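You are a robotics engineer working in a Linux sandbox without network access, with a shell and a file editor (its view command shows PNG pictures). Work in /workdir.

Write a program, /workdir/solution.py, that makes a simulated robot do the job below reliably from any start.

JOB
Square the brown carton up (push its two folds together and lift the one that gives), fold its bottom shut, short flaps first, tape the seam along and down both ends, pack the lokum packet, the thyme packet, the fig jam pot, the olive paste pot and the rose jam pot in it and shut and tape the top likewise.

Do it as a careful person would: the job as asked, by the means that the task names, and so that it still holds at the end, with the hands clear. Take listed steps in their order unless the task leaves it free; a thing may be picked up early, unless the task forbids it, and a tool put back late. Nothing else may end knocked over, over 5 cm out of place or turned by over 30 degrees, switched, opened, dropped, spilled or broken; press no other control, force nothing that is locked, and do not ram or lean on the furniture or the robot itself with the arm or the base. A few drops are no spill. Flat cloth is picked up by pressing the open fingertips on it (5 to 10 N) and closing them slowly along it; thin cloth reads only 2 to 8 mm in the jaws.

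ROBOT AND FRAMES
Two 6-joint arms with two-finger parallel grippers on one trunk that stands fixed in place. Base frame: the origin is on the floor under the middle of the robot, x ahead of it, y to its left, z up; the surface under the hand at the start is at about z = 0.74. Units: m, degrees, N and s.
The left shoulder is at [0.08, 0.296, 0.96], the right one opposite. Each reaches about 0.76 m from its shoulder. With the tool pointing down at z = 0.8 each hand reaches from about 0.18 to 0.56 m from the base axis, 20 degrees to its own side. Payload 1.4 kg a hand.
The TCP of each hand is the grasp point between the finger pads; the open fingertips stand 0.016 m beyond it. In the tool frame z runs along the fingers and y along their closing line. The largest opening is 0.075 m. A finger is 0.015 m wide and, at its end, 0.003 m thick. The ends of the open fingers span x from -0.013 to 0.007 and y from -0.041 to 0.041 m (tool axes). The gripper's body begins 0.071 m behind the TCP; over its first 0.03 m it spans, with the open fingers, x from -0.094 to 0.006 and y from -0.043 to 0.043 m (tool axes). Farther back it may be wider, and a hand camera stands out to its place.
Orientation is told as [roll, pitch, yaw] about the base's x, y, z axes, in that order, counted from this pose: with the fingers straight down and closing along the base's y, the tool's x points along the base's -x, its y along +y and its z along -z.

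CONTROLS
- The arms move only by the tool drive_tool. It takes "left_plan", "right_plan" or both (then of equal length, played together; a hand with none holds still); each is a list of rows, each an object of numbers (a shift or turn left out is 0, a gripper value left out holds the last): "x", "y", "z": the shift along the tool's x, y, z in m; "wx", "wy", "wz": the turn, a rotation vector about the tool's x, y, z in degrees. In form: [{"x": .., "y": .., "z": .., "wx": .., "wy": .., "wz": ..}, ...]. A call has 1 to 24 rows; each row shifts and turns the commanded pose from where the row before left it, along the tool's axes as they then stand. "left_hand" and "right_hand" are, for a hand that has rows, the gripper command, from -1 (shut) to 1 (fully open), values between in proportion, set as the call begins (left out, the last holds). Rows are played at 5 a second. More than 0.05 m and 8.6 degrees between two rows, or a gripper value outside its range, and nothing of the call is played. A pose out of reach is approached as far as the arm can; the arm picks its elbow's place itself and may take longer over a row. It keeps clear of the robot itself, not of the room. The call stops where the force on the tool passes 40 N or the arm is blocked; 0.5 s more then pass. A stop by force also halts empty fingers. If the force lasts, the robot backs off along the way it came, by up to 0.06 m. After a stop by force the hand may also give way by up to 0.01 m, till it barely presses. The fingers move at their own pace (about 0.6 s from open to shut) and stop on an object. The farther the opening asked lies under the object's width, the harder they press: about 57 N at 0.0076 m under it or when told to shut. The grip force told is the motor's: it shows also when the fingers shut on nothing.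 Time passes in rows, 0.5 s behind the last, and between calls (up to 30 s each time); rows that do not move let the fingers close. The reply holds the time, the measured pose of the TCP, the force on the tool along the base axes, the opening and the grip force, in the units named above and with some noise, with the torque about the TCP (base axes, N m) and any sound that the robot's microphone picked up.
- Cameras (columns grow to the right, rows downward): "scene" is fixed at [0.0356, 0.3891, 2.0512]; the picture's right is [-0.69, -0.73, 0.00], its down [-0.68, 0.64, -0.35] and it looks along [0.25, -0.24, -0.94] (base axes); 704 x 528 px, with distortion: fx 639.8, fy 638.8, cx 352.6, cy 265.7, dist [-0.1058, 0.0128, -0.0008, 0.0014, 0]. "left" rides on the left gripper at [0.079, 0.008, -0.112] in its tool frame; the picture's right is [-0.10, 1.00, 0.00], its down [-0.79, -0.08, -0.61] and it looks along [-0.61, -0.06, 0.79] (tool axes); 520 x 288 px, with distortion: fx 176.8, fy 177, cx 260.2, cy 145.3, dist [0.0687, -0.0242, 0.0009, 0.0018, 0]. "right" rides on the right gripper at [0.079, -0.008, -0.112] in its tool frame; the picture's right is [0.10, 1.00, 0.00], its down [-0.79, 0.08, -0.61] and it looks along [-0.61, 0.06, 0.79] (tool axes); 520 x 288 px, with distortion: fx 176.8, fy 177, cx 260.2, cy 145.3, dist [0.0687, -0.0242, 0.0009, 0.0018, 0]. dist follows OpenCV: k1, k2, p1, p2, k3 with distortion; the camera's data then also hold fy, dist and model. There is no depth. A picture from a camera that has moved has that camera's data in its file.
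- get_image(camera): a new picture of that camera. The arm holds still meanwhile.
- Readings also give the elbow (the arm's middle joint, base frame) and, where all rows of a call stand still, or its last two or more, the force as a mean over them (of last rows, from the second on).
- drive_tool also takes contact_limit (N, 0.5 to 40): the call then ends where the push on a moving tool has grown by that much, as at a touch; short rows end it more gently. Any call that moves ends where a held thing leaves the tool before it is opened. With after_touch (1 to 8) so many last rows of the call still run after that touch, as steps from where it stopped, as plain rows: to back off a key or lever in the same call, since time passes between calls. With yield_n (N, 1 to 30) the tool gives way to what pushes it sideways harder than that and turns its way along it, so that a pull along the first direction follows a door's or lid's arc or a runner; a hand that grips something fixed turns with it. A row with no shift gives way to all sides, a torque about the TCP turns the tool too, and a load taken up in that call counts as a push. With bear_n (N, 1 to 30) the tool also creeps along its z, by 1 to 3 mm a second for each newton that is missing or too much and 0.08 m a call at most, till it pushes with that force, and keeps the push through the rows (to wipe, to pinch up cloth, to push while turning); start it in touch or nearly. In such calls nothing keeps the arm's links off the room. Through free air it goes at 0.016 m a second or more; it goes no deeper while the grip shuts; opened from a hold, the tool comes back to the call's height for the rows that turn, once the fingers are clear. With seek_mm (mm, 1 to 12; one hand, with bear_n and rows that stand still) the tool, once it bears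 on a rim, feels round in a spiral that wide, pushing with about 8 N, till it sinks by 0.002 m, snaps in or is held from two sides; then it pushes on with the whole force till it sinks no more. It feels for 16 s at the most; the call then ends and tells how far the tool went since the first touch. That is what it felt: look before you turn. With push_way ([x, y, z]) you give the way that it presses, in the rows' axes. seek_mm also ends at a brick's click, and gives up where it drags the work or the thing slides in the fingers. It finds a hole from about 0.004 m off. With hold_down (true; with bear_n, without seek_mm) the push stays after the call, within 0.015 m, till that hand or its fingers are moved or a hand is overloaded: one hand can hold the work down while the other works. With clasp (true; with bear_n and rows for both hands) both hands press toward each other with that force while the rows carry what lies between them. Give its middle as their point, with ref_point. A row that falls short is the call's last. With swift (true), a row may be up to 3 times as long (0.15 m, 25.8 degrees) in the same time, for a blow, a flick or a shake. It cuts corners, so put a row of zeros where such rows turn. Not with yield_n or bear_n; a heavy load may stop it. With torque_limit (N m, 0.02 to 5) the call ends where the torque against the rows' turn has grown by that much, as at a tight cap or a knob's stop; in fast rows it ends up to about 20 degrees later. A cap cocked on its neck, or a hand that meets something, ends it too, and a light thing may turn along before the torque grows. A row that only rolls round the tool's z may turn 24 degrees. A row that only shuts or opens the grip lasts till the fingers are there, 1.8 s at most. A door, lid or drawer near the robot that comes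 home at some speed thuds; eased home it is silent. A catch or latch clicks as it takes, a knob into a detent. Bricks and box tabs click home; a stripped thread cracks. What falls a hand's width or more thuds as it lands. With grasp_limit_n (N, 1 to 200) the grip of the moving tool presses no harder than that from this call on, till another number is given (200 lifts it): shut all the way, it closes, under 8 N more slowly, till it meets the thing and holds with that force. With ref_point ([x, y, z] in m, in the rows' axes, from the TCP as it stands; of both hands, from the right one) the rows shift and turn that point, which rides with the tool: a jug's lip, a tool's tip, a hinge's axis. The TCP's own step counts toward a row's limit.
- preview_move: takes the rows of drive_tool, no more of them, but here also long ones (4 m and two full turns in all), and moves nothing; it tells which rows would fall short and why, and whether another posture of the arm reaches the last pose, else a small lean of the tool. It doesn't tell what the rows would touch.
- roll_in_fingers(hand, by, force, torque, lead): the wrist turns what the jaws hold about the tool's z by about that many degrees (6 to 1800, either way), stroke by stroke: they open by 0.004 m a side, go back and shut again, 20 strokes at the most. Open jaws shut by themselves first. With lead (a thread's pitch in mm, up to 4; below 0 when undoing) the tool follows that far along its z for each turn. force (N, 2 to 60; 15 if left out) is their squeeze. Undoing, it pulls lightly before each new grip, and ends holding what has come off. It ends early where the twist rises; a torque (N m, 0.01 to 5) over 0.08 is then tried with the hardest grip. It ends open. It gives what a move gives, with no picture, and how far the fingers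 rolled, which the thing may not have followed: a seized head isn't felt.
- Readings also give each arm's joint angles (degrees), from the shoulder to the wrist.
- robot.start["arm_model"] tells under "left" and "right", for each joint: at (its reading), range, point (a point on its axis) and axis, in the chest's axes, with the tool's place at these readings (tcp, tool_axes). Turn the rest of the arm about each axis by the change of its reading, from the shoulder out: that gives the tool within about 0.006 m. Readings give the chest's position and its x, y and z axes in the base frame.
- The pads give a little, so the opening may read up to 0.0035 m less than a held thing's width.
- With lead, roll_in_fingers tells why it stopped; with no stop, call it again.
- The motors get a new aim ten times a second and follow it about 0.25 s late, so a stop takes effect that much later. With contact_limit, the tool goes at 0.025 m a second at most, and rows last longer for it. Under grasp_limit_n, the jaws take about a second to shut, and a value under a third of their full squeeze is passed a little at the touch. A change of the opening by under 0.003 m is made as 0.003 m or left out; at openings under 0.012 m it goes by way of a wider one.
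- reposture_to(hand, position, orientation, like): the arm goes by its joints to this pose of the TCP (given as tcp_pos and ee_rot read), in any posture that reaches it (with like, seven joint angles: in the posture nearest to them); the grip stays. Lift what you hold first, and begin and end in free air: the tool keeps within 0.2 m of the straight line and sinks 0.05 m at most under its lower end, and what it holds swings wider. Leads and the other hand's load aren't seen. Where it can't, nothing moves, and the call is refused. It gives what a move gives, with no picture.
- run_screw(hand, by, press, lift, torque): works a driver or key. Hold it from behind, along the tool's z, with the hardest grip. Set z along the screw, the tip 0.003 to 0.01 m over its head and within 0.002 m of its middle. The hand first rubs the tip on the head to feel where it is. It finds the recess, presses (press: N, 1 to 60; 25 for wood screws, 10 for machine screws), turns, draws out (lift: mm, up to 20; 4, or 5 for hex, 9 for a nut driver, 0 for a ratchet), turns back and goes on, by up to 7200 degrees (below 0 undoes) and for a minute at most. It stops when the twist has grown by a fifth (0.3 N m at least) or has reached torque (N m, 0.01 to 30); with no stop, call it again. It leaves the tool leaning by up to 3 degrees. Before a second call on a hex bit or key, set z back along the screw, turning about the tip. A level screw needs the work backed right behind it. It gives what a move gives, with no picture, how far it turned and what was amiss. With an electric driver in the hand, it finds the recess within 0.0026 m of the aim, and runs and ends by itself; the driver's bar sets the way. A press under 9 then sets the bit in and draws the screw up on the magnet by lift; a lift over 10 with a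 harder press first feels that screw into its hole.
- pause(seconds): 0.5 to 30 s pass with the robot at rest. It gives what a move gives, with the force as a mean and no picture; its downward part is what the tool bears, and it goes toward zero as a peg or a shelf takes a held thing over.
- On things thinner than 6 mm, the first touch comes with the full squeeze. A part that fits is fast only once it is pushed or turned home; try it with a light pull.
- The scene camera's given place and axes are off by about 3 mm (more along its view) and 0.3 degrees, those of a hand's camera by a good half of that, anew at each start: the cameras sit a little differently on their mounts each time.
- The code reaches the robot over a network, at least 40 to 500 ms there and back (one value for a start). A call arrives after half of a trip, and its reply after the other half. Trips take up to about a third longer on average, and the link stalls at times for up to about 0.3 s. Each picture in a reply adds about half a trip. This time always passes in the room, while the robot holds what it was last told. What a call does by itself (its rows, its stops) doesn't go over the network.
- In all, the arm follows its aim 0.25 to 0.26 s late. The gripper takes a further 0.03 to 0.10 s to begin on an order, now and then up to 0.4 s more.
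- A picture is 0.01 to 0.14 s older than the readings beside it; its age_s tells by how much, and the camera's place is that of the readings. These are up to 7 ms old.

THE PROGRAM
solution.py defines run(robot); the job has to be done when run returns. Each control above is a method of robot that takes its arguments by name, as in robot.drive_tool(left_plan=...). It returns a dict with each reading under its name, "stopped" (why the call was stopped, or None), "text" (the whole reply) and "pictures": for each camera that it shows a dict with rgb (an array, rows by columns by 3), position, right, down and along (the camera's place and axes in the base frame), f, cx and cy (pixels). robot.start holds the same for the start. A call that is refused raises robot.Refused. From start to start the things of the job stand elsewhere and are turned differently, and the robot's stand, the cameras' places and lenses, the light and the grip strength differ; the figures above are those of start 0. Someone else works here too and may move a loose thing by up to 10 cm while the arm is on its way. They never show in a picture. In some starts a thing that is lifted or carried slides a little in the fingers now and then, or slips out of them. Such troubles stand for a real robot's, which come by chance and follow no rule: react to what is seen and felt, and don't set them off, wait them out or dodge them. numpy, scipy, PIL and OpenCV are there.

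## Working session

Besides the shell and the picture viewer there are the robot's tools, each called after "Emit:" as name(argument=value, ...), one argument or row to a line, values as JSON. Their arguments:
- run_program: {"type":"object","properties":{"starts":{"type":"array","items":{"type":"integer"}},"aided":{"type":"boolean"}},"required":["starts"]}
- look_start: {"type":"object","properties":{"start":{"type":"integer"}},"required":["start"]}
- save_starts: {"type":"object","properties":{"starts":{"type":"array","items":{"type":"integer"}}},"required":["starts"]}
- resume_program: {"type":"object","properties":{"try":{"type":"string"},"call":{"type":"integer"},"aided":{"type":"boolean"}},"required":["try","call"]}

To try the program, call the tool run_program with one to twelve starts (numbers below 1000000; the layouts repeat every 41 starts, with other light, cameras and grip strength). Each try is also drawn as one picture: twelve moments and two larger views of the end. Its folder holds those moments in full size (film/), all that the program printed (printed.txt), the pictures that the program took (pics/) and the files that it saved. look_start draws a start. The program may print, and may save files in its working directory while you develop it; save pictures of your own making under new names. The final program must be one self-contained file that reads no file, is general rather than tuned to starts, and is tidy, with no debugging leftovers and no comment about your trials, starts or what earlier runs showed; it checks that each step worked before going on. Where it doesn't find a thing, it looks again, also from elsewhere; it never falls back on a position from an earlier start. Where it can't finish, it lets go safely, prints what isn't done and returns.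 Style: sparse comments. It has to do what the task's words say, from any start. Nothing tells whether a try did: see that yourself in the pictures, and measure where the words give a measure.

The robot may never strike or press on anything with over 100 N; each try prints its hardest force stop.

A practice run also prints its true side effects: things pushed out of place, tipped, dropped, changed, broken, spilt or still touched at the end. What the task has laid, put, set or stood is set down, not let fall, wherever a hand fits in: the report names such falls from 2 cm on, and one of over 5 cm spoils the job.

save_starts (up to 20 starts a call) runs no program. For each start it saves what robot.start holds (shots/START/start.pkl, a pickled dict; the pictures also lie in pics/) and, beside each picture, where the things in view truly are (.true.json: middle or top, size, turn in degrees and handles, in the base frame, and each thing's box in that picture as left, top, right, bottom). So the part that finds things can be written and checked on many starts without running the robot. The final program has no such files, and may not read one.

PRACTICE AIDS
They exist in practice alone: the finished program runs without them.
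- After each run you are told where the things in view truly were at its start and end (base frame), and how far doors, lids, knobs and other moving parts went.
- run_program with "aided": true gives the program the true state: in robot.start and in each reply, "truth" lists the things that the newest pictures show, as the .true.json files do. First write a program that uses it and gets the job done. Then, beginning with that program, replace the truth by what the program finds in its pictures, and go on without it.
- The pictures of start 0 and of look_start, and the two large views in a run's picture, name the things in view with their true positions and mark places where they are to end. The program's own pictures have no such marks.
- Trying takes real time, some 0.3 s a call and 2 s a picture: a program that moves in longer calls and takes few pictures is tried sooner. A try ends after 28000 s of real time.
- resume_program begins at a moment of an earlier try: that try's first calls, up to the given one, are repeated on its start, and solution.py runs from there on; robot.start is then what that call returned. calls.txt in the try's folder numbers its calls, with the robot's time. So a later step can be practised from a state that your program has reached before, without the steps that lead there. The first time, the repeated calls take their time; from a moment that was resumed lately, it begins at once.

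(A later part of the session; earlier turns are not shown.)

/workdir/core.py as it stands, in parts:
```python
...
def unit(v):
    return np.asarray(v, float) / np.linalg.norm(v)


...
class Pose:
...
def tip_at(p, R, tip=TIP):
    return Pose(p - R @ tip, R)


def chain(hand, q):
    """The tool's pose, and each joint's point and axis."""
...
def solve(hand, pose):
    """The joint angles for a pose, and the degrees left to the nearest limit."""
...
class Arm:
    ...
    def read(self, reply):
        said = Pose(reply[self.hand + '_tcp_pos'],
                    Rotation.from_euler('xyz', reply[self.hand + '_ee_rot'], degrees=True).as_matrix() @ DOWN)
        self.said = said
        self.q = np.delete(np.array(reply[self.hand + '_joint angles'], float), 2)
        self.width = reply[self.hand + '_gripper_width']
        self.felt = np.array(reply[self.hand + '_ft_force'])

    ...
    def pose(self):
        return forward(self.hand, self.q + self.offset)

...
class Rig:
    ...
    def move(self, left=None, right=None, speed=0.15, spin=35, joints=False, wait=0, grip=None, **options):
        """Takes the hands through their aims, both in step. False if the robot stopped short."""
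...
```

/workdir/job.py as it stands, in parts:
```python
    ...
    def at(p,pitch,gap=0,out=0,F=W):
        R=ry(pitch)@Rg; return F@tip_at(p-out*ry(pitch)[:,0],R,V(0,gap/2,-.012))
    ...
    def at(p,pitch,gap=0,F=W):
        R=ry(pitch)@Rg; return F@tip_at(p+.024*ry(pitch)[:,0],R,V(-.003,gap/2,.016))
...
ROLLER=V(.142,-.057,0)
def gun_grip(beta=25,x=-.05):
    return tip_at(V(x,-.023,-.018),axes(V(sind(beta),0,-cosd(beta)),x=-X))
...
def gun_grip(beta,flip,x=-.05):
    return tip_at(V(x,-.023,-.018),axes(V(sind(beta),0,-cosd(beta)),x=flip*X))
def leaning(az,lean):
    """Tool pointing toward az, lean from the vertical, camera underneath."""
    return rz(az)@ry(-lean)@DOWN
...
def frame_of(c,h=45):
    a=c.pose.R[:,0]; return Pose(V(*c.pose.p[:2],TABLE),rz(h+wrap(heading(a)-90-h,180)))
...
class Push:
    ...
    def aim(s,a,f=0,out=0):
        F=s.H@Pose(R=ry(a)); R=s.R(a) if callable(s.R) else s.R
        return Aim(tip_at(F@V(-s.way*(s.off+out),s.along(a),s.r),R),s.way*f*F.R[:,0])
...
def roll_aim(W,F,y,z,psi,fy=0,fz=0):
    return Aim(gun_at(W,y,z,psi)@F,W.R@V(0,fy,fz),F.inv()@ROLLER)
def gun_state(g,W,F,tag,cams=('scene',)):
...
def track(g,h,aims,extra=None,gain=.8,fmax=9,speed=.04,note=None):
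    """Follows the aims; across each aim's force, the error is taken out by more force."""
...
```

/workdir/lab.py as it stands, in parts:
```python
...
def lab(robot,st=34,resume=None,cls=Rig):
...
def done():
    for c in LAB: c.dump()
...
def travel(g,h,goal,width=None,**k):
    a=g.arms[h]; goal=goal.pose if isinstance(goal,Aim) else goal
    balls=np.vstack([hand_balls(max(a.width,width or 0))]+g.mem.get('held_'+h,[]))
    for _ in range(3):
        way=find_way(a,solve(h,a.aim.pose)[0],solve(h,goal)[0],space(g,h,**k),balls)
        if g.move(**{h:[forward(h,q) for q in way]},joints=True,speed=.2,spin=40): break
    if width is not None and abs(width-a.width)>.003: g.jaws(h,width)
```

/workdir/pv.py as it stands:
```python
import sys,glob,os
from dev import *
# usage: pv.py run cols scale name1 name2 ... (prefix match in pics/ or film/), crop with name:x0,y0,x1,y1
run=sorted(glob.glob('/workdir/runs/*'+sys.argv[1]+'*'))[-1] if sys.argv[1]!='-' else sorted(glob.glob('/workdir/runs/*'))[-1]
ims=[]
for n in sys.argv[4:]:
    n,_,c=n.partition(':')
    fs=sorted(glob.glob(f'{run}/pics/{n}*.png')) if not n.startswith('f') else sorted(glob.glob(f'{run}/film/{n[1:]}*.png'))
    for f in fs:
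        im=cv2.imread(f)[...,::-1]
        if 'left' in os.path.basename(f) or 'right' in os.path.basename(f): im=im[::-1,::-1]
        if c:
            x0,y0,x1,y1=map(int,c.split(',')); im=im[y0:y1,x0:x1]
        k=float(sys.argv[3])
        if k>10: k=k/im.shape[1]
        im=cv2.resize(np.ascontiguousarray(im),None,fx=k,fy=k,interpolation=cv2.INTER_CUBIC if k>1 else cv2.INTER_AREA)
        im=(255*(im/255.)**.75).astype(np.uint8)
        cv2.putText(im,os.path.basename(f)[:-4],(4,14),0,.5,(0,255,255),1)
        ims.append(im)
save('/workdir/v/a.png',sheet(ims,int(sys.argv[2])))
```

```bash
cd /workdir; cat > t.py <<'E'
from job import *
F=gun_grip(15,1,-.045)
for h,c in ((59,(.42,-.085)),(45,(.42,-.1)),(70,(.42,-.05))):
 W=Pose((*c,TABLE),rz(h))
 for top in (.1765,.109):
  for y,psis in ((-.11,(-20,-5,10)),(.11,(50,65,80))):
    for psi in psis:
        A=roll_aim(W,F,y,top,psi); q,room=solve('right',A.pose); pose,points,spins=chain('right',q); J=np.cross(spins,pose@A.at-points)@W.R
        C=1000*J.T@(J/STIFFNESS[:,None]); fr=np.radians(FRICTION)*STIFFNESS
        print(h,top,y,psi,round(room),q.round(0),'Cxx %.1f Cyy %.1f Czz %.1f Cyz %.1f Cxy %.1f Cxz %.1f'%(C[0,0],C[1,1],C[2,2],C[1,2],C[0,1],C[0,2]),'fr mm',(1000*np.abs(J).T@np.radians(FRICTION)).round(0))
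E
python t.py
```

```text
59 0.1765 -0.11 -20 18 [ -4.  36.  61.  27.  26. -11.] Cxx 3.1 Cyy 16.4 Czz 5.4 Cyz 2.7 Cxy -1.8 Cxz 1.0 fr mm [4. 9. 8.]
59 0.1765 -0.11 -5 31 [  0.  20.  81.  17.  33. -19.] Cxx 4.3 Cyy 18.1 Czz 5.5 Cyz -1.1 Cxy -1.8 Cxz 2.7 fr mm [4. 9. 9.]
59 0.1765 -0.11 10 40 [  6.   6.  98.   8.  42. -27.] Cxx 5.9 Cyy 17.6 Czz 7.8 Cyz -4.9 Cxy -1.5 Cxz 4.6 fr mm [ 5.  9. 10.]
59 0.1765 0.11 50 34 [ 83. -20. 141. -19. 125. -44.] Cxx 7.7 Cyy 8.9 Czz 6.9 Cyz -1.7 Cxy 5.8 Cxz 3.0 fr mm [6. 6. 8.]
59 0.1765 0.11 65 29 [ 92.  -7. 146. -40. 137. -59.] Cxx 7.4 Cyy 7.1 Czz 6.0 Cyz -1.9 Cxy 5.8 Cxz 0.8 fr mm [6. 6. 7.]
59 0.1765 0.11 80 20 [ 97.  12. 150. -68. 143. -77.] Cxx 8.0 Cyy 5.3 Czz 5.7 Cyz -1.3 Cxy 5.3 Cxz -0.0 fr mm [5. 6. 5.]
59 0.109 -0.11 -20 24 [ -4.  36.  76.  12.  26. -11.] Cxx 3.2 Cyy 16.9 Czz 5.4 Cyz 2.2 Cxy -2.0 Cxz 1.3 fr mm [ 4. 10.  8.]
59 0.109 -0.11 -5 31 [  0.  21.  94.   2.  33. -19.] Cxx 4.5 Cyy 18.6 Czz 5.5 Cyz -1.6 Cxy -2.1 Cxz 3.0 fr mm [ 5. 10.  9.]
59 0.109 -0.11 10 40 [  6.   8. 111.  -7.  42. -27.] Cxx 6.2 Cyy 18.0 Czz 7.7 Cyz -5.4 Cxy -1.8 Cxz 5.0 fr mm [ 6. 10. 10.]
59 0.109 0.11 50 23 [ 83. -11. 152. -39. 125. -44.] Cxx 8.4 Cyy 9.0 Czz 6.6 Cyz -1.5 Cxy 6.1 Cxz 3.4 fr mm [7. 7. 8.]
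59 0.109 0.11 65 22 [ 92.   8. 153. -63. 137. -59.] Cxx 7.9 Cyy 7.3 Czz 5.5 Cyz -1.8 Cxy 6.1 Cxz 0.8 fr mm [7. 7. 6.]
59 0.109 0.11 80 0 [ 97.  32. 150. -88. 143. -77.] Cxx 8.2 Cyy 5.4 Czz 5.5 Cyz -1.4 Cxy 5.5 Cxz -0.1 fr mm [6. 6. 5.]
45 0.1765 -0.11 -20 31 [-10.  20.  87.  10.  33.  -2.] Cxx 3.7 Cyy 15.7 Czz 5.2 Cyz 1.7 Cxy -3.4 Cxz 1.5 fr mm [4. 9. 8.]
45 0.1765 -0.11 -5 40 [ -4.   7.  98.   7.  42. -12.] Cxx 5.1 Cyy 16.8 Czz 6.0 Cyz -1.7 Cxy -3.2 Cxz 3.7 fr mm [5. 9. 9.]
45 0.1765 -0.11 10 52 [  5.  -4. 109.   3.  54. -21.] Cxx 7.0 Cyy 15.6 Czz 8.5 Cyz -4.6 Cxy -2.3 Cxz 6.1 fr mm [ 6.  8. 10.]
45 0.1765 0.11 50 41 [ 82.  -4. 128. -20. 137. -40.] Cxx 6.2 Cyy 10.4 Czz 5.6 Cyz -1.8 Cxy 5.9 Cxz 1.4 fr mm [5. 7. 8.]
45 0.1765 0.11 65 32 [ 88.   9. 130. -37. 146. -56.] Cxx 6.4 Cyy 8.0 Czz 5.5 Cyz -2.3 Cxy 5.5 Cxz -0.3 fr mm [5. 7. 7.]
45 0.1765 0.11 80 27 [ 91.  24. 131. -60. 151. -76.] Cxx 7.5 Cyy 5.7 Czz 5.9 Cyz -1.6 Cxy 4.9 Cxz -0.5 fr mm [5. 6. 6.]
45 0.109 -0.11 -20 31 [-10.  23.  99.  -5.  33.  -2.] Cxx 3.9 Cyy 16.1 Czz 5.1 Cyz 1.2 Cxy -3.7 Cxz 1.8 fr mm [ 5. 10.  8.]
45 0.109 -0.11 -5 40 [ -4.  10. 111.  -8.  42. -12.] Cxx 5.4 Cyy 17.1 Czz 5.9 Cyz -2.1 Cxy -3.6 Cxz 4.1 fr mm [ 5. 10.  9.]
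45 0.109 -0.11 10 52 [  5.  -1. 123. -13.  54. -21.] Cxx 7.5 Cyy 15.9 Czz 8.4 Cyz -5.0 Cxy -2.6 Cxz 6.6 fr mm [ 6.  9. 10.]
45 0.109 0.11 50 38 [ 82.   4. 137. -37. 137. -40.] Cxx 6.7 Cyy 10.6 Czz 5.3 Cyz -1.6 Cxy 6.2 Cxz 1.7 fr mm [6. 8. 7.]
45 0.109 0.11 65 32 [ 88.  20. 136. -54. 146. -56.] Cxx 6.7 Cyy 8.3 Czz 5.3 Cyz -2.2 Cxy 5.8 Cxz -0.2 fr mm [6. 8. 6.]
45 0.109 0.11 80 14 [ 91.  38. 131. -74. 151. -76.] Cxx 7.7 Cyy 5.9 Czz 5.7 Cyz -1.6 Cxy 5.1 Cxz -0.5 fr mm [5. 7. 5.]
70 0.1765 -0.11 -20 -4 [  3.  61.  14.  54.  23. -16.] Cxx 3.2 Cyy 16.3 Czz 5.7 Cyz 3.5 Cxy -0.7 Cxz 0.9 fr mm [4. 8. 8.]
70 0.1765 -0.11 -5 20 [  7.  32.  63.  28.  29. -23.] Cxx 4.4 Cyy 18.5 Czz 5.6 Cyz -0.6 Cxy -0.9 Cxz 2.4 fr mm [4. 9. 9.]
70 0.1765 -0.11 10 35 [ 11.  15.  87.  14.  37. -31.] Cxx 5.8 Cyy 18.4 Czz 7.6 Cyz -4.8 Cxy -0.6 Cxz 4.0 fr mm [ 5.  9. 10.]
70 0.1765 0.11 50 29 [ 82. -28. 146. -18. 113. -47.] Cxx 8.8 Cyy 8.0 Czz 9.0 Cyz -2.2 Cxy 5.1 Cxz 4.5 fr mm [6. 5. 9.]
70 0.1765 0.11 65 21 [ 93. -16. 154. -40. 127. -61.] Cxx 8.3 Cyy 6.4 Czz 7.3 Cyz -1.8 Cxy 5.7 Cxz 1.9 fr mm [6. 5. 8.]
70 0.1765 0.11 80 16 [100.   6. 159. -71. 135. -78.] Cxx 8.5 Cyy 4.9 Czz 6.3 Cyz -1.1 Cxy 5.5 Cxz 0.6 fr mm [6. 5. 6.]
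70 0.109 -0.11 -20 10 [  3.  50.  51.  28.  23. -16.] Cxx 3.4 Cyy 16.9 Czz 5.9 Cyz 2.8 Cxy -0.9 Cxz 1.2 fr mm [ 4. 10.  9.]
70 0.109 -0.11 -5 27 [  7.  31.  79.  12.  29. -23.] Cxx 4.5 Cyy 19.0 Czz 5.6 Cyz -1.2 Cxy -1.1 Cxz 2.7 fr mm [ 5. 10.  9.]
70 0.109 -0.11 10 35 [ 11.  16. 100.  -1.  37. -31.] Cxx 6.0 Cyy 18.9 Czz 7.5 Cyz -5.4 Cxy -0.9 Cxz 4.3 fr mm [ 6. 10. 10.]
70 0.109 0.11 50 17 [ 82. -18. 158. -39. 113. -47.] Cxx 9.5 Cyy 8.1 Czz 8.6 Cyz -2.0 Cxy 5.3 Cxz 5.0 fr mm [8. 6. 9.]
70 0.109 0.11 65 13 [ 93.   2. 162. -66. 127. -61.] Cxx 8.9 Cyy 6.6 Czz 6.7 Cyz -1.7 Cxy 6.0 Cxz 2.0 fr mm [7. 6. 7.]
70 0.109 0.11 80 -9 [100.  31. 160. -97. 135. -78.] Cxx 8.8 Cyy 5.0 Czz 5.9 Cyz -1.2 Cxy 5.7 Cxz 0.4 fr mm [7. 6. 5.]
```

```bash
cd /workdir
cat > solution.py <<'E'
import sys
sys.path.insert(0,'/workdir')
from job import *
def run(robot):
    g=lab(robot,resume=('041',233)); dry=getattr(robot,'dry',0) is True; c=g.mem['carton']; a=g.right
    W=frame_of(c); F=gun_grip(15,1,-.045); top=.1765
    A=lambda y,z,f:roll_aim(W,F,y,top+.006+z,25,0,-f)
    note=lambda t:print(t,(W.inv()@(a.pose@a.aim.at)*1000).round(0),(W.R.T@a.felt).round(0))
    y=-.055; g.move(right=A(y,0,6),speed=.04,wait=1); note('on')
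    for gap in (.012,.02,.028):
        g.move(right=[A(y,0,0),A(y,.014,0),A(y+gap,.014,0)],speed=.05,wait=1); note('up'); y+=gap
        g.move(right=[A(y,0,0),A(y,0,6)],speed=.04,wait=1); note('down')
        y+=.012; g.move(right=A(y,0,6),speed=.04,wait=1); note('on')
    for f in (3,2,1):
        g.move(right=[A(y,0,f),A(y+.018,0,f)],speed=.04,wait=1); y+=.018; note(f)
    for up in (.02,.035,.05,.07,.1):
        g.move(right=A(y,up,0),speed=.06,wait=1); note(up)
    g.move(right=roll_aim(W,F,.1,top+.1,60)); gun_state(g,W,F,'z',['scene','left'])
    done()
E
python dry.py | grep -c TIGHT
```

```text
0
```

Emit:
resume_program(
  try="041_start34",
  call=233,
  aided=true,
)

```text
start 34: the program ran to its end; ended at 471 s after 21 calls; force stops 0; side effects: w gun is still touched; picture: runs/043_start34/film.png
truly, at the start (base frame, m): brown carton middle [0.444, -0.048, 0.742], turned -100.0 degrees; lokum packet middle [0.545, 0.395, 0.759], turned -77.0 degrees; brown carton inside top [0.4, -0.04, 0.813], turned -100.0 degrees; thyme packet middle [0.571, 0.278, 0.761], turned -77.0 degrees; fig jam pot middle [0.614, 0.441, 0.765], turned -77.0 degrees; olive paste pot middle [0.632, 0.363, 0.765], turned -77.0 degrees; rose jam pot middle [0.649, 0.285, 0.765], turned -77.0 degrees; brown carton left bottom flap middle [0.368, -0.004, 0.748], turned to 0.0 degrees (shut 90.0, open 0.0); brown carton front bottom flap middle [0.359, -0.033, 0.742], turned to 0.0 degrees (shut 90.0, open 0.0); brown carton back bottom flap middle [0.334, -0.171, 0.751], turned to 0.0 degrees (shut 90.0, open 0.0); brown carton left wall middle [0.449, -0.019, 0.748], turned to 2.0 degrees (shut 90.0, open 0.0); brown carton back wall middle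 [0.419, -0.186, 0.751], turned to 178.0 degrees (shut 90.0, open 0.0); brown carton left top flap middle [0.53, -0.033, 0.748], turned to 0.0 degrees (shut 90.0, open 0.0); brown carton front top flap middle [0.529, -0.063, 0.742], turned to 0.0 degrees (shut 90.0, open 0.0); brown carton back top flap middle [0.504, -0.201, 0.751], turned to 0.0 degrees (shut 90.0, open 0.0)
truly, at the end (base frame, m): brown carton middle [0.387, -0.149, 0.861], turned -32.0 degrees; lokum packet middle [0.545, 0.395, 0.759], turned -77.0 degrees; brown carton inside top [0.425, -0.088, 0.906], turned -32.0 degrees; thyme packet middle [0.571, 0.278, 0.761], turned -77.0 degrees; fig jam pot middle [0.614, 0.441, 0.765], turned -77.0 degrees; olive paste pot middle [0.632, 0.363, 0.765], turned -77.0 degrees; rose jam pot middle [0.649, 0.285, 0.765], turned -77.0 degrees; red tape gun middle [0.251, 0.014, 1.123], turned -30.0 degrees; brown carton back bottom flap middle [0.449, -0.061, 0.912], turned to 90.3 degrees (shut 90.0, open 0.0); brown carton back wall middle [0.468, -0.03, 0.861], turned to 92.8 degrees (shut 90.0, open 0.0); brown carton right bottom flap middle [0.485, -0.123, 0.908], turned to 90.1 degrees (shut 90.0, open 0.0); brown carton left bottom flap middle [0.37, -0.056, 0.907], turned to 92.5 degrees (shut 90.0, open 0.0); brown carton front bottom flap middle [0.406, -0.119, 0.912], turned to 90.4 degrees (shut 90.0, open 0.0); brown carton right wall middle [0.514, -0.143, 0.861], turned to 87.2 degrees (shut 90.0, open 0.0); brown carton left wall middle [0.341, -0.036, 0.861], turned to 87.2 degrees (shut 90.0, open 0.0); brown carton back top flap middle [0.467, -0.031, 0.775], turned to 0.7 degrees (shut 90.0, open 0.0)
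truly, parts that move: brown carton left bottom flap turns from 90 (shut) to 0 (open) degrees: 0 at the start, 0 to 92.5 on the way, 92.5 at the end; brown carton front bottom flap turns from 90 (shut) to 0 (open) degrees: 0 at the start, 0 to 90.4 on the way, 90.4 at the end; brown carton back bottom flap turns from 90 (shut) to 0 (open) degrees: 0 at the start, 0 to 90.3 on the way, 90.3 at the end; brown carton left wall turns from 90 (shut) to 0 (open) degrees: 2 at the start, 2 to 87.2 on the way, 87.2 at the end; brown carton back wall turns from 90 (shut) to 0 (open) degrees: 178 at the start, 92.8 to 178 on the way, 92.8 at the end; brown carton left top flap turns from 90 (shut) to 0 (open) degrees: 0 at the start, -0.1 to 0 on the way, -0.1 at the end; brown carton front top flap turns from 90 (shut) to 0 (open) degrees: 0 at the start, 0 to 0 on the way, 0 at the end; brown carton back top flap turns from 90 (shut) to 0 (open) degrees: 0 at the start, 0 to 0.8 on the way, 0.7 at the end
on [ -4. -56. 183.] [ 2. -3.  4.]
up [  2. -44. 202.] [ 2. -3. -2.]
  TXT# 236 heard: rip
down [ -2. -40. 182.] [-0.  1.  1.]
  TXT# 237 heard: rip
on [ -2. -32. 182.] [ 1. -2.  3.]
up [  1. -10. 202.] [ 2. -2. -2.]
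  TXT# 239 heard: rip
down [ -3.  -6. 183.] [ 1. -1.  6.]
on [ -2.  -0. 184.] [ 2. -2.  4.]
up [  2.  30. 202.] [ 2. -2. -2.]
  TXT# 242 heard: rip
down [ -2.  33. 185.] [ 0. -2.  5.]
  TXT# 243 heard: rip
on [ -4.  39. 185.] [ 2. -3.  4.]
  TXT# 244 heard: rip
3 [ -1.  58. 187.] [ 3. -2.  1.]
2 [ -0.  78. 187.] [ 3. -1.  1.]
1 [  2.  97. 188.] [ 4. -2. -2.]
0.02 [  1.  97. 204.] [-0. -0. -6.]
0.035 [  2.  98. 217.] [-3.  0. -8.]
0.05 [  2.  98. 231.] [ -5.  -1. -10.]
0.07 [  1.  97. 253.] [-3. -0. -7.]
  TXT# 251 heard: snap
0.1 [  2.  99. 283.] [-2. -1. -8.]
z #252 roller[ -1. 103. 276.] aim[  0. 100. 276.] F[-2. -3. -3.] L[-1.  3. -0.] off[ -2.   6. -13.] dh[ -5.   5. -15.] box[ -0.   0. 121.] h0 f90 b90
```

```bash
cd /workdir; python pv.py - 2 700 sz_scene:400,150,520,300 sz_left:200,60,520,288
```

```text
(no output)
```

View /workdir/v/a.png

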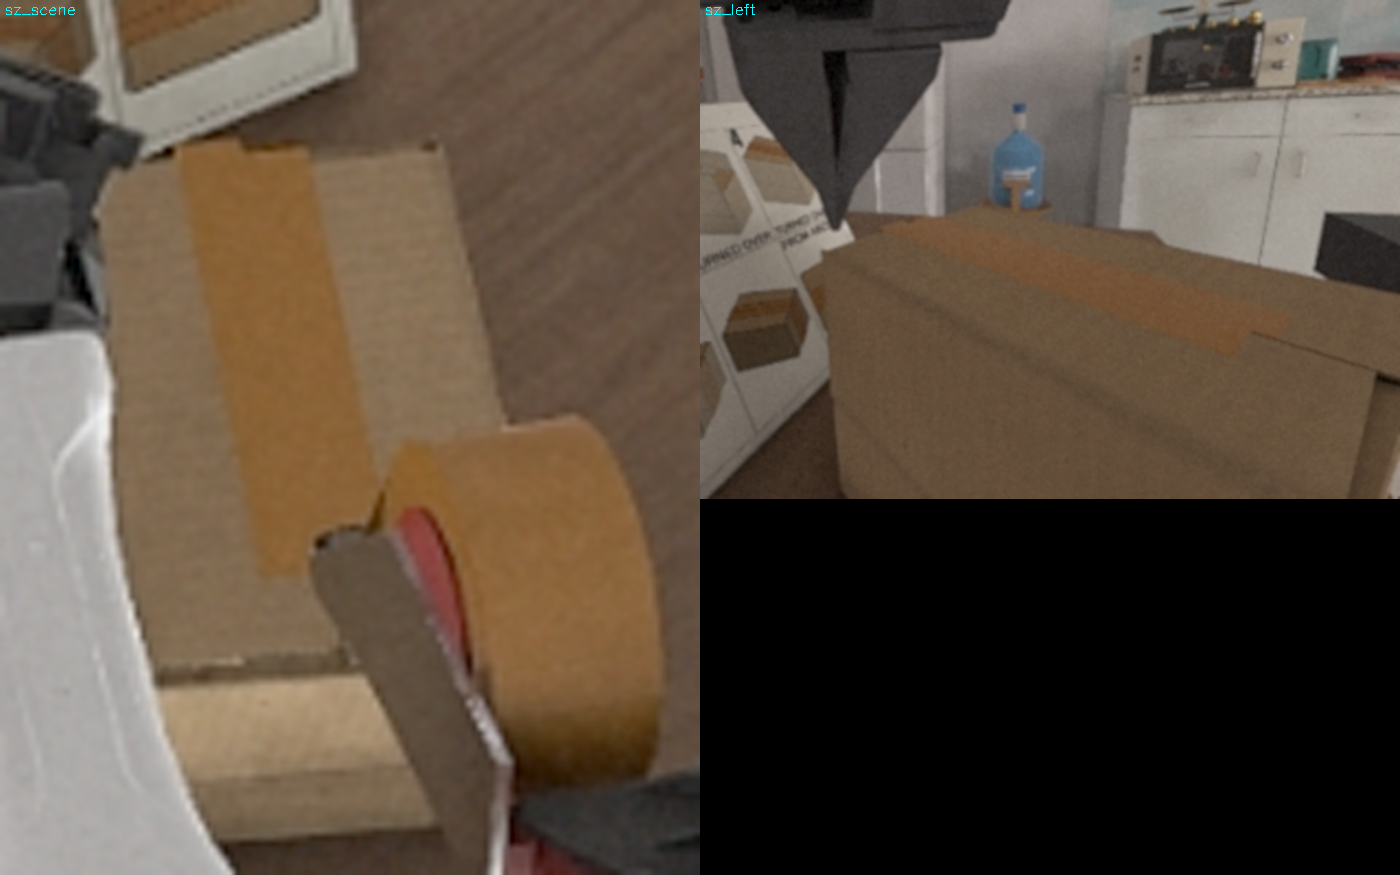

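```bash
cd /workdir
cat >> job.py <<'E'
def tape(g,W,top,F,hold2=True):
    arm=g.right; A=lambda *p:roll_aim(W,F,*p); at=lambda:W.inv()@(arm.pose@F.inv()@ROLLER)
    note=lambda e=np.zeros(3):print('  #',g.robot.n,(at()*1000).round(0),(W.inv()@(arm.aim.pose@F.inv()@ROLLER)*1000).round(0),(W.R.T@e).round(1))
    z=top+.038; travel(g,'right',A(-.085,z+.01,-5),gun=False); g.move(right=A(-.085,z,-5),speed=.05); lag=at()[2]-z
    while z>top-.02 and at()[2]-z<lag+.0045:
        z-=.006; g.move(right=A(-.085,z,-5),speed=.05); lag=min(lag,at()[2]-z); note()
    level=at()[2]; print('level',level)
    g.move(right=[A(-.085,level+.012,-5),A(-.14,level+.012,-5),A(-.14,level-.07,-8)],speed=.08)
    g.move(right=[A(-.118,level-.07,-8),A(-.118,level-.07,-8,5)],speed=.04,wait=1); note(); wall=at()[1]
    e=track(g,'right',[A(wall,level-d,-6,5) for d in (.06,.042,.03,.025)],note=note); wall=at()[1]
    g.move(right=[A(wall,level-.025,-6),A(wall-.004,level-.02,-5),A(wall-.002,level+.004,-5),A(wall+.021,level+.004,-5)],speed=.04); note()
    e=track(g,'right',[A(wall+.021,level,-5,0,-.01),A(wall+.021,level,-5,0,-5.5),A(wall+.04,level,5,0,-6),A(wall+.06,level+.002,15,0,-6)],note=note)
    H=lambda f,up=0,out=0:Aim(W@tip_at(V(.053+out,-.02,top+up),leaning(-120,40)),(0,0,-f))
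    P=g.left.aim.pose; g.move(left=[P,P+W.R@V(0,.01,.03)]); g.move(left=[P+W.R@V(.1,.05,.06),H(0,.04,.06).pose],grip=dict(left=-1))
    for y,psi in ((-.02,28),(.02,42),(.055,55),(.08,62)):
        e=track(g,'right',[A(y,at()[2],psi,0,-6)],e,note=note,speed=.05)
    g.move(left=[H(0,.015),H(0),H(16)],speed=.06)
    level=at()[2]
    for y in np.arange(.092,.14,.008):
        e=track(g,'right',[A(y,level,65,0,-4.8)],e,note=note)
        if at()[2]<level-.012: break
    y=max(at()[1],.112)
    e=track(g,'right',[A(y+.003,level-.024,65)],e*0,note=note)
    e=track(g,'right',[A(y,level-d,65,-5) for d in (.024,.045,.07)],e,note=note)
    e=track(g,'right',[A(at()[1],level-.07,psi,-4) for psi in (48,33)],e,note=note)
    y=at()[1]; g.move(right=[A(y,level-.07,33),A(y+.025,level-.06,40),A(y+.03,level+.02,45)],speed=.08)
    g.move(left=[H(0),H(0,.04,.03)])
E
cat > solution.py <<'E'
import sys
sys.path.insert(0,'/workdir')
from job import *
def run(robot):
    g=lab(robot,resume=('039',210)); dry=getattr(robot,'dry',0) is True; c=g.mem['carton']; a=g.right
    W=frame_of(c); F=gun_grip(15,1,-.045); top=.1765; print(list(g.mem))
    tape(g,W,top,F); gun_state(g,W,F,'a',['scene','left'])
    c.flaps['front','bottom']=c.flaps['back','bottom']=90
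    travel(g,'left',tip_at(V(.36,.22,.98),leaning(-30,30)),.075,gun=False)
    travel(g,'right',Pose((.40,-.50,.86),rz(55))@F,gun=False); gun_state(g,W,F,'b',['scene'])
    travel(g,'left',W@tip_at(V(0,.15,.2),leaning(-90,45)),gun=False); gun_state(g,W,F,'c',['left'])
    done()
E
python dry.py | grep -v '^ *#'
```

```text
['F', 'carton', 'held_right']
level 0.18171621332748178
dry time 91.09999999999998
```

Emit:
resume_program(
  try="039_start34",
  call=210,
  aided=true,
)

```text
start 34: the program ran to its end; ended at 495 s after 48 calls; force stops 0; side effects: w gun is still touched; picture: runs/044_start34/film.png
truly, at the start (base frame, m): brown carton middle [0.444, -0.048, 0.742], turned -100.0 degrees; lokum packet middle [0.545, 0.395, 0.759], turned -77.0 degrees; brown carton inside top [0.4, -0.04, 0.813], turned -100.0 degrees; thyme packet middle [0.571, 0.278, 0.761], turned -77.0 degrees; fig jam pot middle [0.614, 0.441, 0.765], turned -77.0 degrees; olive paste pot middle [0.632, 0.363, 0.765], turned -77.0 degrees; rose jam pot middle [0.649, 0.285, 0.765], turned -77.0 degrees; brown carton left bottom flap middle [0.368, -0.004, 0.748], turned to 0.0 degrees (shut 90.0, open 0.0); brown carton front bottom flap middle [0.359, -0.033, 0.742], turned to 0.0 degrees (shut 90.0, open 0.0); brown carton back bottom flap middle [0.334, -0.171, 0.751], turned to 0.0 degrees (shut 90.0, open 0.0); brown carton left wall middle [0.449, -0.019, 0.748], turned to 2.0 degrees (shut 90.0, open 0.0); brown carton back wall middle [0.419, -0.186, 0.751], turned to 178.0 degrees (shut 90.0, open 0.0); brown carton left top flap middle [0.53, -0.033, 0.748], turned to 0.0 degrees (shut 90.0, open 0.0); brown carton front top flap middle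 [0.529, -0.063, 0.742], turned to 0.0 degrees (shut 90.0, open 0.0); brown carton back top flap middle [0.504, -0.201, 0.751], turned to 0.0 degrees (shut 90.0, open 0.0)
truly, at the end (base frame, m): brown carton middle [0.387, -0.15, 0.861], turned -31.0 degrees; lokum packet middle [0.545, 0.395, 0.759], turned -77.0 degrees; brown carton inside top [0.425, -0.089, 0.906], turned -31.0 degrees; thyme packet middle [0.571, 0.278, 0.761], turned -77.0 degrees; fig jam pot middle [0.614, 0.441, 0.765], turned -77.0 degrees; olive paste pot middle [0.632, 0.363, 0.765], turned -77.0 degrees; rose jam pot middle [0.649, 0.285, 0.765], turned -77.0 degrees; red tape gun middle [0.403, -0.503, 0.862], turned 54.0 degrees; brown carton left wall middle [0.341, -0.037, 0.861], turned to 87.2 degrees (shut 90.0, open 0.0); brown carton left bottom flap middle [0.37, -0.057, 0.907], turned to 92.5 degrees (shut 90.0, open 0.0); brown carton front bottom flap middle [0.406, -0.119, 0.912], turned to 90.3 degrees (shut 90.0, open 0.0); brown carton back bottom flap middle [0.449, -0.061, 0.912], turned to 90.3 degrees (shut 90.0, open 0.0); brown carton left top flap middle [0.341, -0.037, 0.779], turned to -0.1 degrees (shut 90.0, open 0.0); brown carton back wall middle [0.468, -0.031, 0.861], turned to 92.8 degrees (shut 90.0, open 0.0); brown carton right bottom flap middle [0.485, -0.124, 0.908], turned to 90.1 degrees (shut 90.0, open 0.0); brown carton back top flap middle [0.468, -0.031, 0.775], turned to 0.5 degrees (shut 90.0, open 0.0)
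truly, parts that move: brown carton left bottom flap turns from 90 (shut) to 0 (open) degrees: 0 at the start, 0 to 92.5 on the way, 92.5 at the end; brown carton front bottom flap turns from 90 (shut) to 0 (open) degrees: 0 at the start, 0 to 90.4 on the way, 90.3 at the end; brown carton back bottom flap turns from 90 (shut) to 0 (open) degrees: 0 at the start, 0 to 90.3 on the way, 90.3 at the end; brown carton left wall turns from 90 (shut) to 0 (open) degrees: 2 at the start, 2 to 87.2 on the way, 87.2 at the end; brown carton back wall turns from 90 (shut) to 0 (open) degrees: 178 at the start, 92.8 to 178 on the way, 92.8 at the end; brown carton left top flap turns from 90 (shut) to 0 (open) degrees: 0 at the start, -0.1 to 0 on the way, -0.1 at the end; brown carton front top flap turns from 90 (shut) to 0 (open) degrees: 0 at the start, 0 to 0 on the way, 0 at the end; brown carton back top flap turns from 90 (shut) to 0 (open) degrees: 0 at the start, 0 to 0.9 on the way, 0.5 at the end
214 [ -0. -81. 204.] [  0. -85. 203.] [0. 0. 0.]
  # 215 [  0. -81. 197.] [  0. -85. 196.] [0. 0. 0.]
  # 216 [  0. -81. 190.] [  0. -85. 191.] [0. 0. 0.]
  # 217 [  0. -82. 184.] [  0. -85. 184.] [0. 0. 0.]
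  # 218 [  0. -81. 177.] [  0. -85. 179.] [0. 0. 0.]
  # 219 [  3. -84. 176.] [  0. -85. 172.] [0. 0. 0.]
level 0.1759730605207388
  # 221 [  -2. -114.  104.] [   0. -118.  106.] [0. 0. 0.]
  TXT# 222 heard: rip
  # 222 [  -3. -113.  113.] [  -0. -114.  116.] [ 0.4 -0.   0.2]
  TXT# 223 heard: rip
  # 223 [  -4. -113.  129.] [  -0. -114.  134.] [0.7 0.  0.8]
  # 224 [  -2. -113.  143.] [  -0. -114.  146.] [ 0.8 -0.   1.2]
  TXT# 225 heard: rip
  # 225 [  -2. -113.  151.] [  -0. -114.  151.] [1.2 0.  1. ]
  # 226 [ -1. -90. 180.] [ -0. -92. 180.] [0. 0. 0.]
  # 227 [ -0. -91. 176.] [ -0. -92. 176.] [ 0.1 -0.   0. ]
  TXT# 228 heard: rip
  # 228 [  0. -91. 174.] [ -0. -92. 176.] [-0.  -0.1  0. ]
  TXT# 229 heard: rip
  # 229 [ -2. -82. 177.] [  0. -73. 176.] [0.3 0.3 0. ]
  TXT# 230 heard: rip
  # 230 [ -2. -52. 180.] [  0. -53. 178.] [0.5 0.3 0. ]
  TXT# 231 heard: rip
  TXT# 233 heard: rip
  # 233 [  1. -18. 184.] [  0. -20. 180.] [0.5 0.1 0. ]
  TXT# 234 heard: rip, rip
  # 234 [ -1.  23. 187.] [  0.  20. 184.] [ 0.6 -0.2  0. ]
  TXT# 235 heard: rip
  # 235 [ -2.  58. 187.] [  0.  55. 187.] [ 1.2 -0.9  0. ]
  TXT# 236 heard: rip
  # 236 [ -2.  82. 187.] [  0.  80. 187.] [ 2.1 -1.8  0. ]
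  # 238 [ -3.  93. 187.] [  0.  92. 186.] [ 3.1 -2.8  0. ]
  TXT# 239 heard: rip
  # 239 [ -1. 100. 187.] [  0. 100. 186.] [ 3.5 -3.2  0. ]
  # 240 [  2. 115. 179.] [  0. 108. 186.] [ 4.4 -4.5  0. ]
  # 241 [ -3. 120. 168.] [  0. 116. 186.] [ 5.8 -6.   0. ]
  # 242 [ -4. 128. 161.] [  0. 123. 162.] [ 2.5 -2.7 -0.9]
  # 243 [ -6. 117. 165.] [  0. 120. 162.] [ 3.2  0.  -1.4]
  # 244 [ -3. 117. 144.] [  0. 120. 141.] [ 3.5 -0.  -1.7]
  # 245 [ -2. 118. 118.] [  0. 120. 116.] [ 3.7  0.  -2. ]
  # 246 [  3. 117. 122.] [  0. 118. 116.] [ 3.8  0.  -2.7]
  TXT# 247 heard: snap
  # 247 [  7. 118. 125.] [  0. 118. 116.] [ 3.6  0.  -3.3]
a #249 roller[ -3. 151. 206.] aim[  0. 148. 206.] F[ 1. -1. -8.] L[-1.  3. -4.] off[ -3.   4. -10.] dh[ -5.   5. -11.] box[ -1.  -0. 121.] h0 f90 b90 
b #255 roller[-226. -256.  123.] aim[-226. -257.  120.] F[ 3. 10. -4.] L[ 0. -2.  1.] off[-0. -5.  1.] dh[-1. -6.  1.] box[ -1.  -0. 121.] h0 f90 b90 
c #257 roller[-226. -257.  123.] aim[-226. -257.  120.] F[ 2.  5. -4.] L[1. 2. 2.] off[-1. -5.  0.] dh[-1. -6.  1.] box[ -1.  -0. 121.] h0 f90 b90
```

```bash
cd /workdir; python pv.py - 3 500 sb_scene:390,130,550,320 sa_left sc_left
```

```text
(no output)
```

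View /workdir/v/a.png

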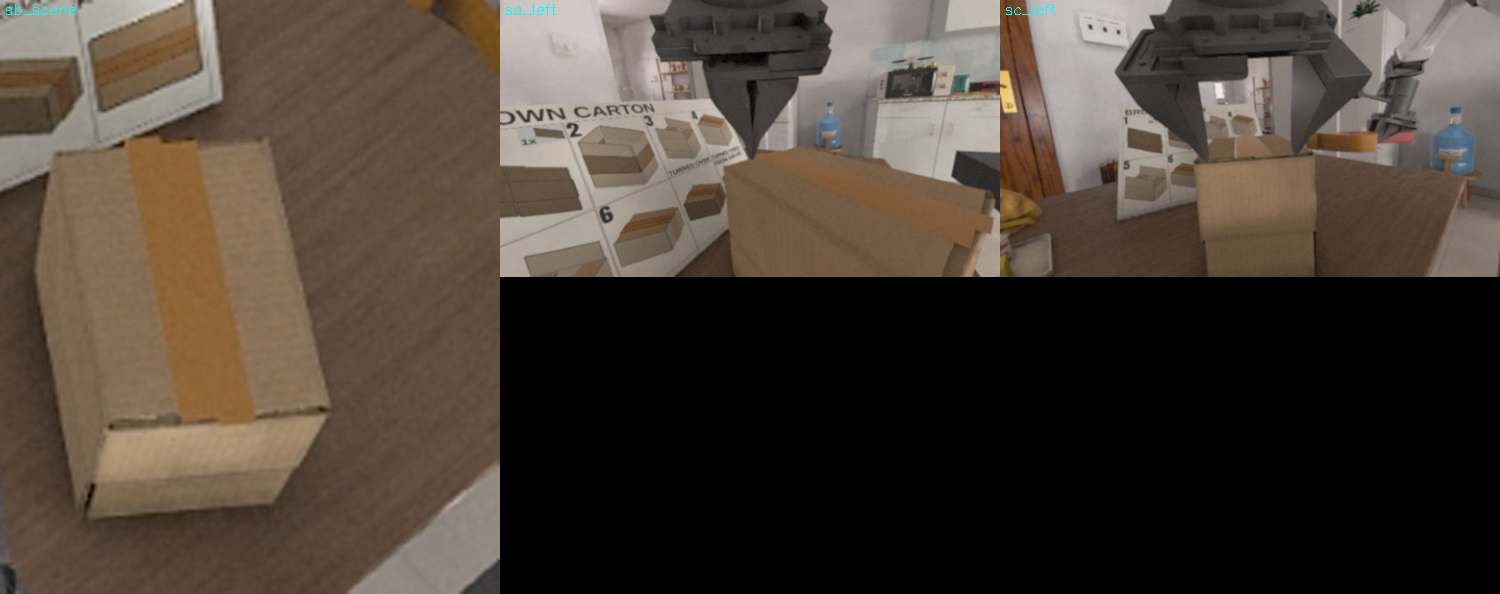

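```bash
cd /workdir; python - <<'E'
s=open('job.py').read()
s+='''
def track(g,h,aims,bias=None,gain=.6,speed=.04,note=None):
    """Follows the aims; across each aim's force, the error is taken out."""
    arm=g.arms[h]; bias=np.zeros(3) if bias is None else bias
    for aim in aims:
        g.move(**{h:Aim(aim.pose+bias,aim.force,aim.at)},speed=speed,spin=25)
        n=unit(aim.force) if aim.force.any() else np.zeros(3); e=aim.pose@aim.at-arm.pose@aim.at
        bias=np.clip(bias+gain*(e-n*(n@e)),-.015,.015)
        if note: note(bias*1000)
    return bias
def far(g,W,top,F,e=None):
    arm=g.right; A=lambda *p:roll_aim(W,F,*p); at=lambda:W.inv()@(arm.pose@F.inv()@ROLLER)
    note=lambda e=np.zeros(3):print('  #',g.robot.n,(at()*1000).round(0),(W.inv()@(arm.aim.pose@F.inv()@ROLLER)*1000).round(0),(W.R.T@e).round(1))
    H=lambda f,up=0,out=0:Aim(W@tip_at(V(.053+out,-.02,top+up),leaning(-120,40)),(0,0,-f))
    level=at()[2]
    for y in np.arange(.084,.14,.008):
        e=track(g,'right',[A(y,level,65,0,-4.8)],e,note=note)
        if at()[2]<level-.012: break
    y=max(at()[1],.112)
    e=track(g,'right',[A(y+.003,level-.026,65)],e,note=note)
    e=track(g,'right',[A(y-.003,level-.026,65,-5.5)],e,note=note); y=at()[1]
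    e=track(g,'right',[A(y,level-d,65,-5.5) for d in (.035,.05,.07)],e,note=note)
    e=track(g,'right',[A(at()[1],level-.07,psi,-4) for psi in (48,33)],e,note=note)
    y=at()[1]; g.move(right=[A(y,level-.07,33),A(y+.025,level-.06,40),A(y+.03,level+.02,45)],speed=.08)
    g.move(left=[H(0),H(0,.04,.03)])
'''
open('job.py','w').write(s)
s=open('solution.py').read().replace("('039',210)","('044',237)").replace('tape(g,W,top,F)','far(g,W,top,F)')
s=s.replace("    done()","    travel(g,'left',tip_at(V(.36,.22,.98),leaning(-30,30)),.075,gun=False)\n    done()")
open('solution.py','w').write(s)
E
python dry.py | grep -v '^ *#'
```

```text
['F', 'carton', 'held_right']
dry time 40.900000000000006
```

Emit:
resume_program(
  try="044_start34",
  call=237,
  aided=true,
)

```text
start 34: the program ran to its end; ended at 498 s after 23 calls; force stops 0; side effects: w gun is still touched; picture: runs/045_start34/film.png
truly, at the start (base frame, m): brown carton middle [0.444, -0.048, 0.742], turned -100.0 degrees; lokum packet middle [0.545, 0.395, 0.759], turned -77.0 degrees; brown carton inside top [0.4, -0.04, 0.813], turned -100.0 degrees; thyme packet middle [0.571, 0.278, 0.761], turned -77.0 degrees; fig jam pot middle [0.614, 0.441, 0.765], turned -77.0 degrees; olive paste pot middle [0.632, 0.363, 0.765], turned -77.0 degrees; rose jam pot middle [0.649, 0.285, 0.765], turned -77.0 degrees; brown carton left bottom flap middle [0.368, -0.004, 0.748], turned to 0.0 degrees (shut 90.0, open 0.0); brown carton front bottom flap middle [0.359, -0.033, 0.742], turned to 0.0 degrees (shut 90.0, open 0.0); brown carton back bottom flap middle [0.334, -0.171, 0.751], turned to 0.0 degrees (shut 90.0, open 0.0); brown carton left wall middle [0.449, -0.019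, 0.748], turned to 2.0 degrees (shut 90.0, open 0.0); brown carton back wall middle [0.419, -0.186, 0.751], turned to 178.0 degrees (shut 90.0, open 0.0); brown carton left top flap middle [0.53, -0.033, 0.748], turned to 0.0 degrees (shut 90.0, open 0.0); brown carton front top flap middle [0.529, -0.063, 0.742], turned to 0.0 degrees (shut 90.0, open 0.0); brown carton back top flap middle [0.504, -0.201, 0.751], turned to 0.0 degrees (shut 90.0, open 0.0)
truly, at the end (base frame, m): brown carton middle [0.401, -0.161, 0.861], turned -26.0 degrees; lokum packet middle [0.545, 0.395, 0.759], turned -77.0 degrees; brown carton inside top [0.432, -0.096, 0.906], turned -26.0 degrees; thyme packet middle [0.571, 0.278, 0.761], turned -77.0 degrees; fig jam pot middle [0.614, 0.441, 0.765], turned -77.0 degrees; olive paste pot middle [0.632, 0.363, 0.765], turned -77.0 degrees; rose jam pot middle [0.649, 0.285, 0.765], turned -77.0 degrees; red tape gun middle [0.401, -0.505, 0.864], turned 55.0 degrees; brown carton left wall middle [0.343, -0.053, 0.861], turned to 87.2 degrees (shut 90.0, open 0.0); brown carton left bottom flap middle [0.374, -0.07, 0.907], turned to 92.5 degrees (shut 90.0, open 0.0); brown carton back wall middle [0.469, -0.035, 0.861], turned to 92.8 degrees (shut 90.0, open 0.0); brown carton back bottom flap middle [0.453, -0.067, 0.912], turned to 90.3 degrees (shut 90.0, open 0.0); brown carton left top flap middle [0.343, -0.053, 0.779], turned to -0.1 degrees (shut 90.0, open 0.0); brown carton back top flap middle [0.468, -0.035, 0.775], turned to 1.5 degrees (shut 90.0, open 0.0); brown carton front bottom flap middle [0.416, -0.129, 0.912], turned to 90.3 degrees (shut 90.0, open 0.0); cream gift tray middle [0.598, 0.34, 0.746], turned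 -77.0 degrees
truly, parts that move: brown carton left bottom flap turns from 90 (shut) to 0 (open) degrees: 0 at the start, 0 to 92.5 on the way, 92.5 at the end; brown carton front bottom flap turns from 90 (shut) to 0 (open) degrees: 0 at the start, 0 to 90.4 on the way, 90.3 at the end; brown carton back bottom flap turns from 90 (shut) to 0 (open) degrees: 0 at the start, 0 to 90.3 on the way, 90.3 at the end; brown carton left wall turns from 90 (shut) to 0 (open) degrees: 2 at the start, 2 to 87.2 on the way, 87.2 at the end; brown carton back wall turns from 90 (shut) to 0 (open) degrees: 178 at the start, 92.8 to 178 on the way, 92.8 at the end; brown carton left top flap turns from 90 (shut) to 0 (open) degrees: 0 at the start, -0.1 to 0 on the way, -0.1 at the end; brown carton front top flap turns from 90 (shut) to 0 (open) degrees: 0 at the start, 0 to 0 on the way, 0 at the end; brown carton back top flap turns from 90 (shut) to 0 (open) degrees: 0 at the start, 0 to 4.9 on the way, 1.5 at the end
['F', 'carton', 'held_right']
  # 238 [ -5.  87. 187.] [  0.  84. 186.] [ 2.8 -2.   0. ]
  TXT# 239 heard: rip
  # 239 [ -4.  90. 186.] [  3.  90. 186.] [ 5.1 -0.7  0. ]
  # 240 [ -1.  99. 186.] [  5.  99. 186.] [ 5.7 -0.1  0. ]
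  # 241 [  1. 119. 170.] [  6. 108. 186.] [ 4.9 -6.7  0. ]
  # 242 [  2. 120. 159.] [  5. 115. 160.] [ 3.7 -5.6  0.7]
  TXT# 243 heard: rip
  # 243 [ -6. 108. 162.] [  4. 110. 161.] [ 7.5 -5.6 -0.4]
  # 244 [  3. 106. 153.] [  7. 103. 151.] [ 5.8 -5.6 -1.6]
  # 245 [  2. 106. 138.] [  6. 103. 135.] [ 4.4 -5.6 -2.5]
  # 246 [  1. 107. 117.] [  4. 103. 114.] [ 3.6 -5.6 -3.1]
  # 247 [  1. 103. 117.] [  4. 101. 113.] [ 2.7 -5.6 -3.7]
  TXT# 248 heard: snap
  # 248 [  5. 104. 120.] [  3. 101. 113.] [-0.4 -5.6 -5.9]
a #250 roller[ -2. 137. 207.] aim[  0. 134. 206.] F[ 1. -1. -7.] L[-2.  0. -3.] off[ -3.   6. -11.] dh[ -6.   7. -12.] box[ -3. -10. 121.] h6 f90 b90 
b #256 roller[-228. -255.  124.] aim[-226. -257.  120.] F[ 3.  7. -4.] L[ 0. -2.  1.] off[-0. -5.  0.] dh[-1. -5.  0.] box[ -3. -10. 121.] h6 f90 b90 
c #258 roller[-229. -256.  124.] aim[-226. -257.  120.] F[ 2.  5. -5.] L[3. 0. 2.] off[-1. -5. -0.] dh[-0. -5.  0.] box[ -3. -10. 121.] h6 f90 b90
```

```bash
cd /workdir; python pv.py - 2 600 sb_scene:390,200,550,320 sc_left:160,110,380,288
```

```text
(no output)
```

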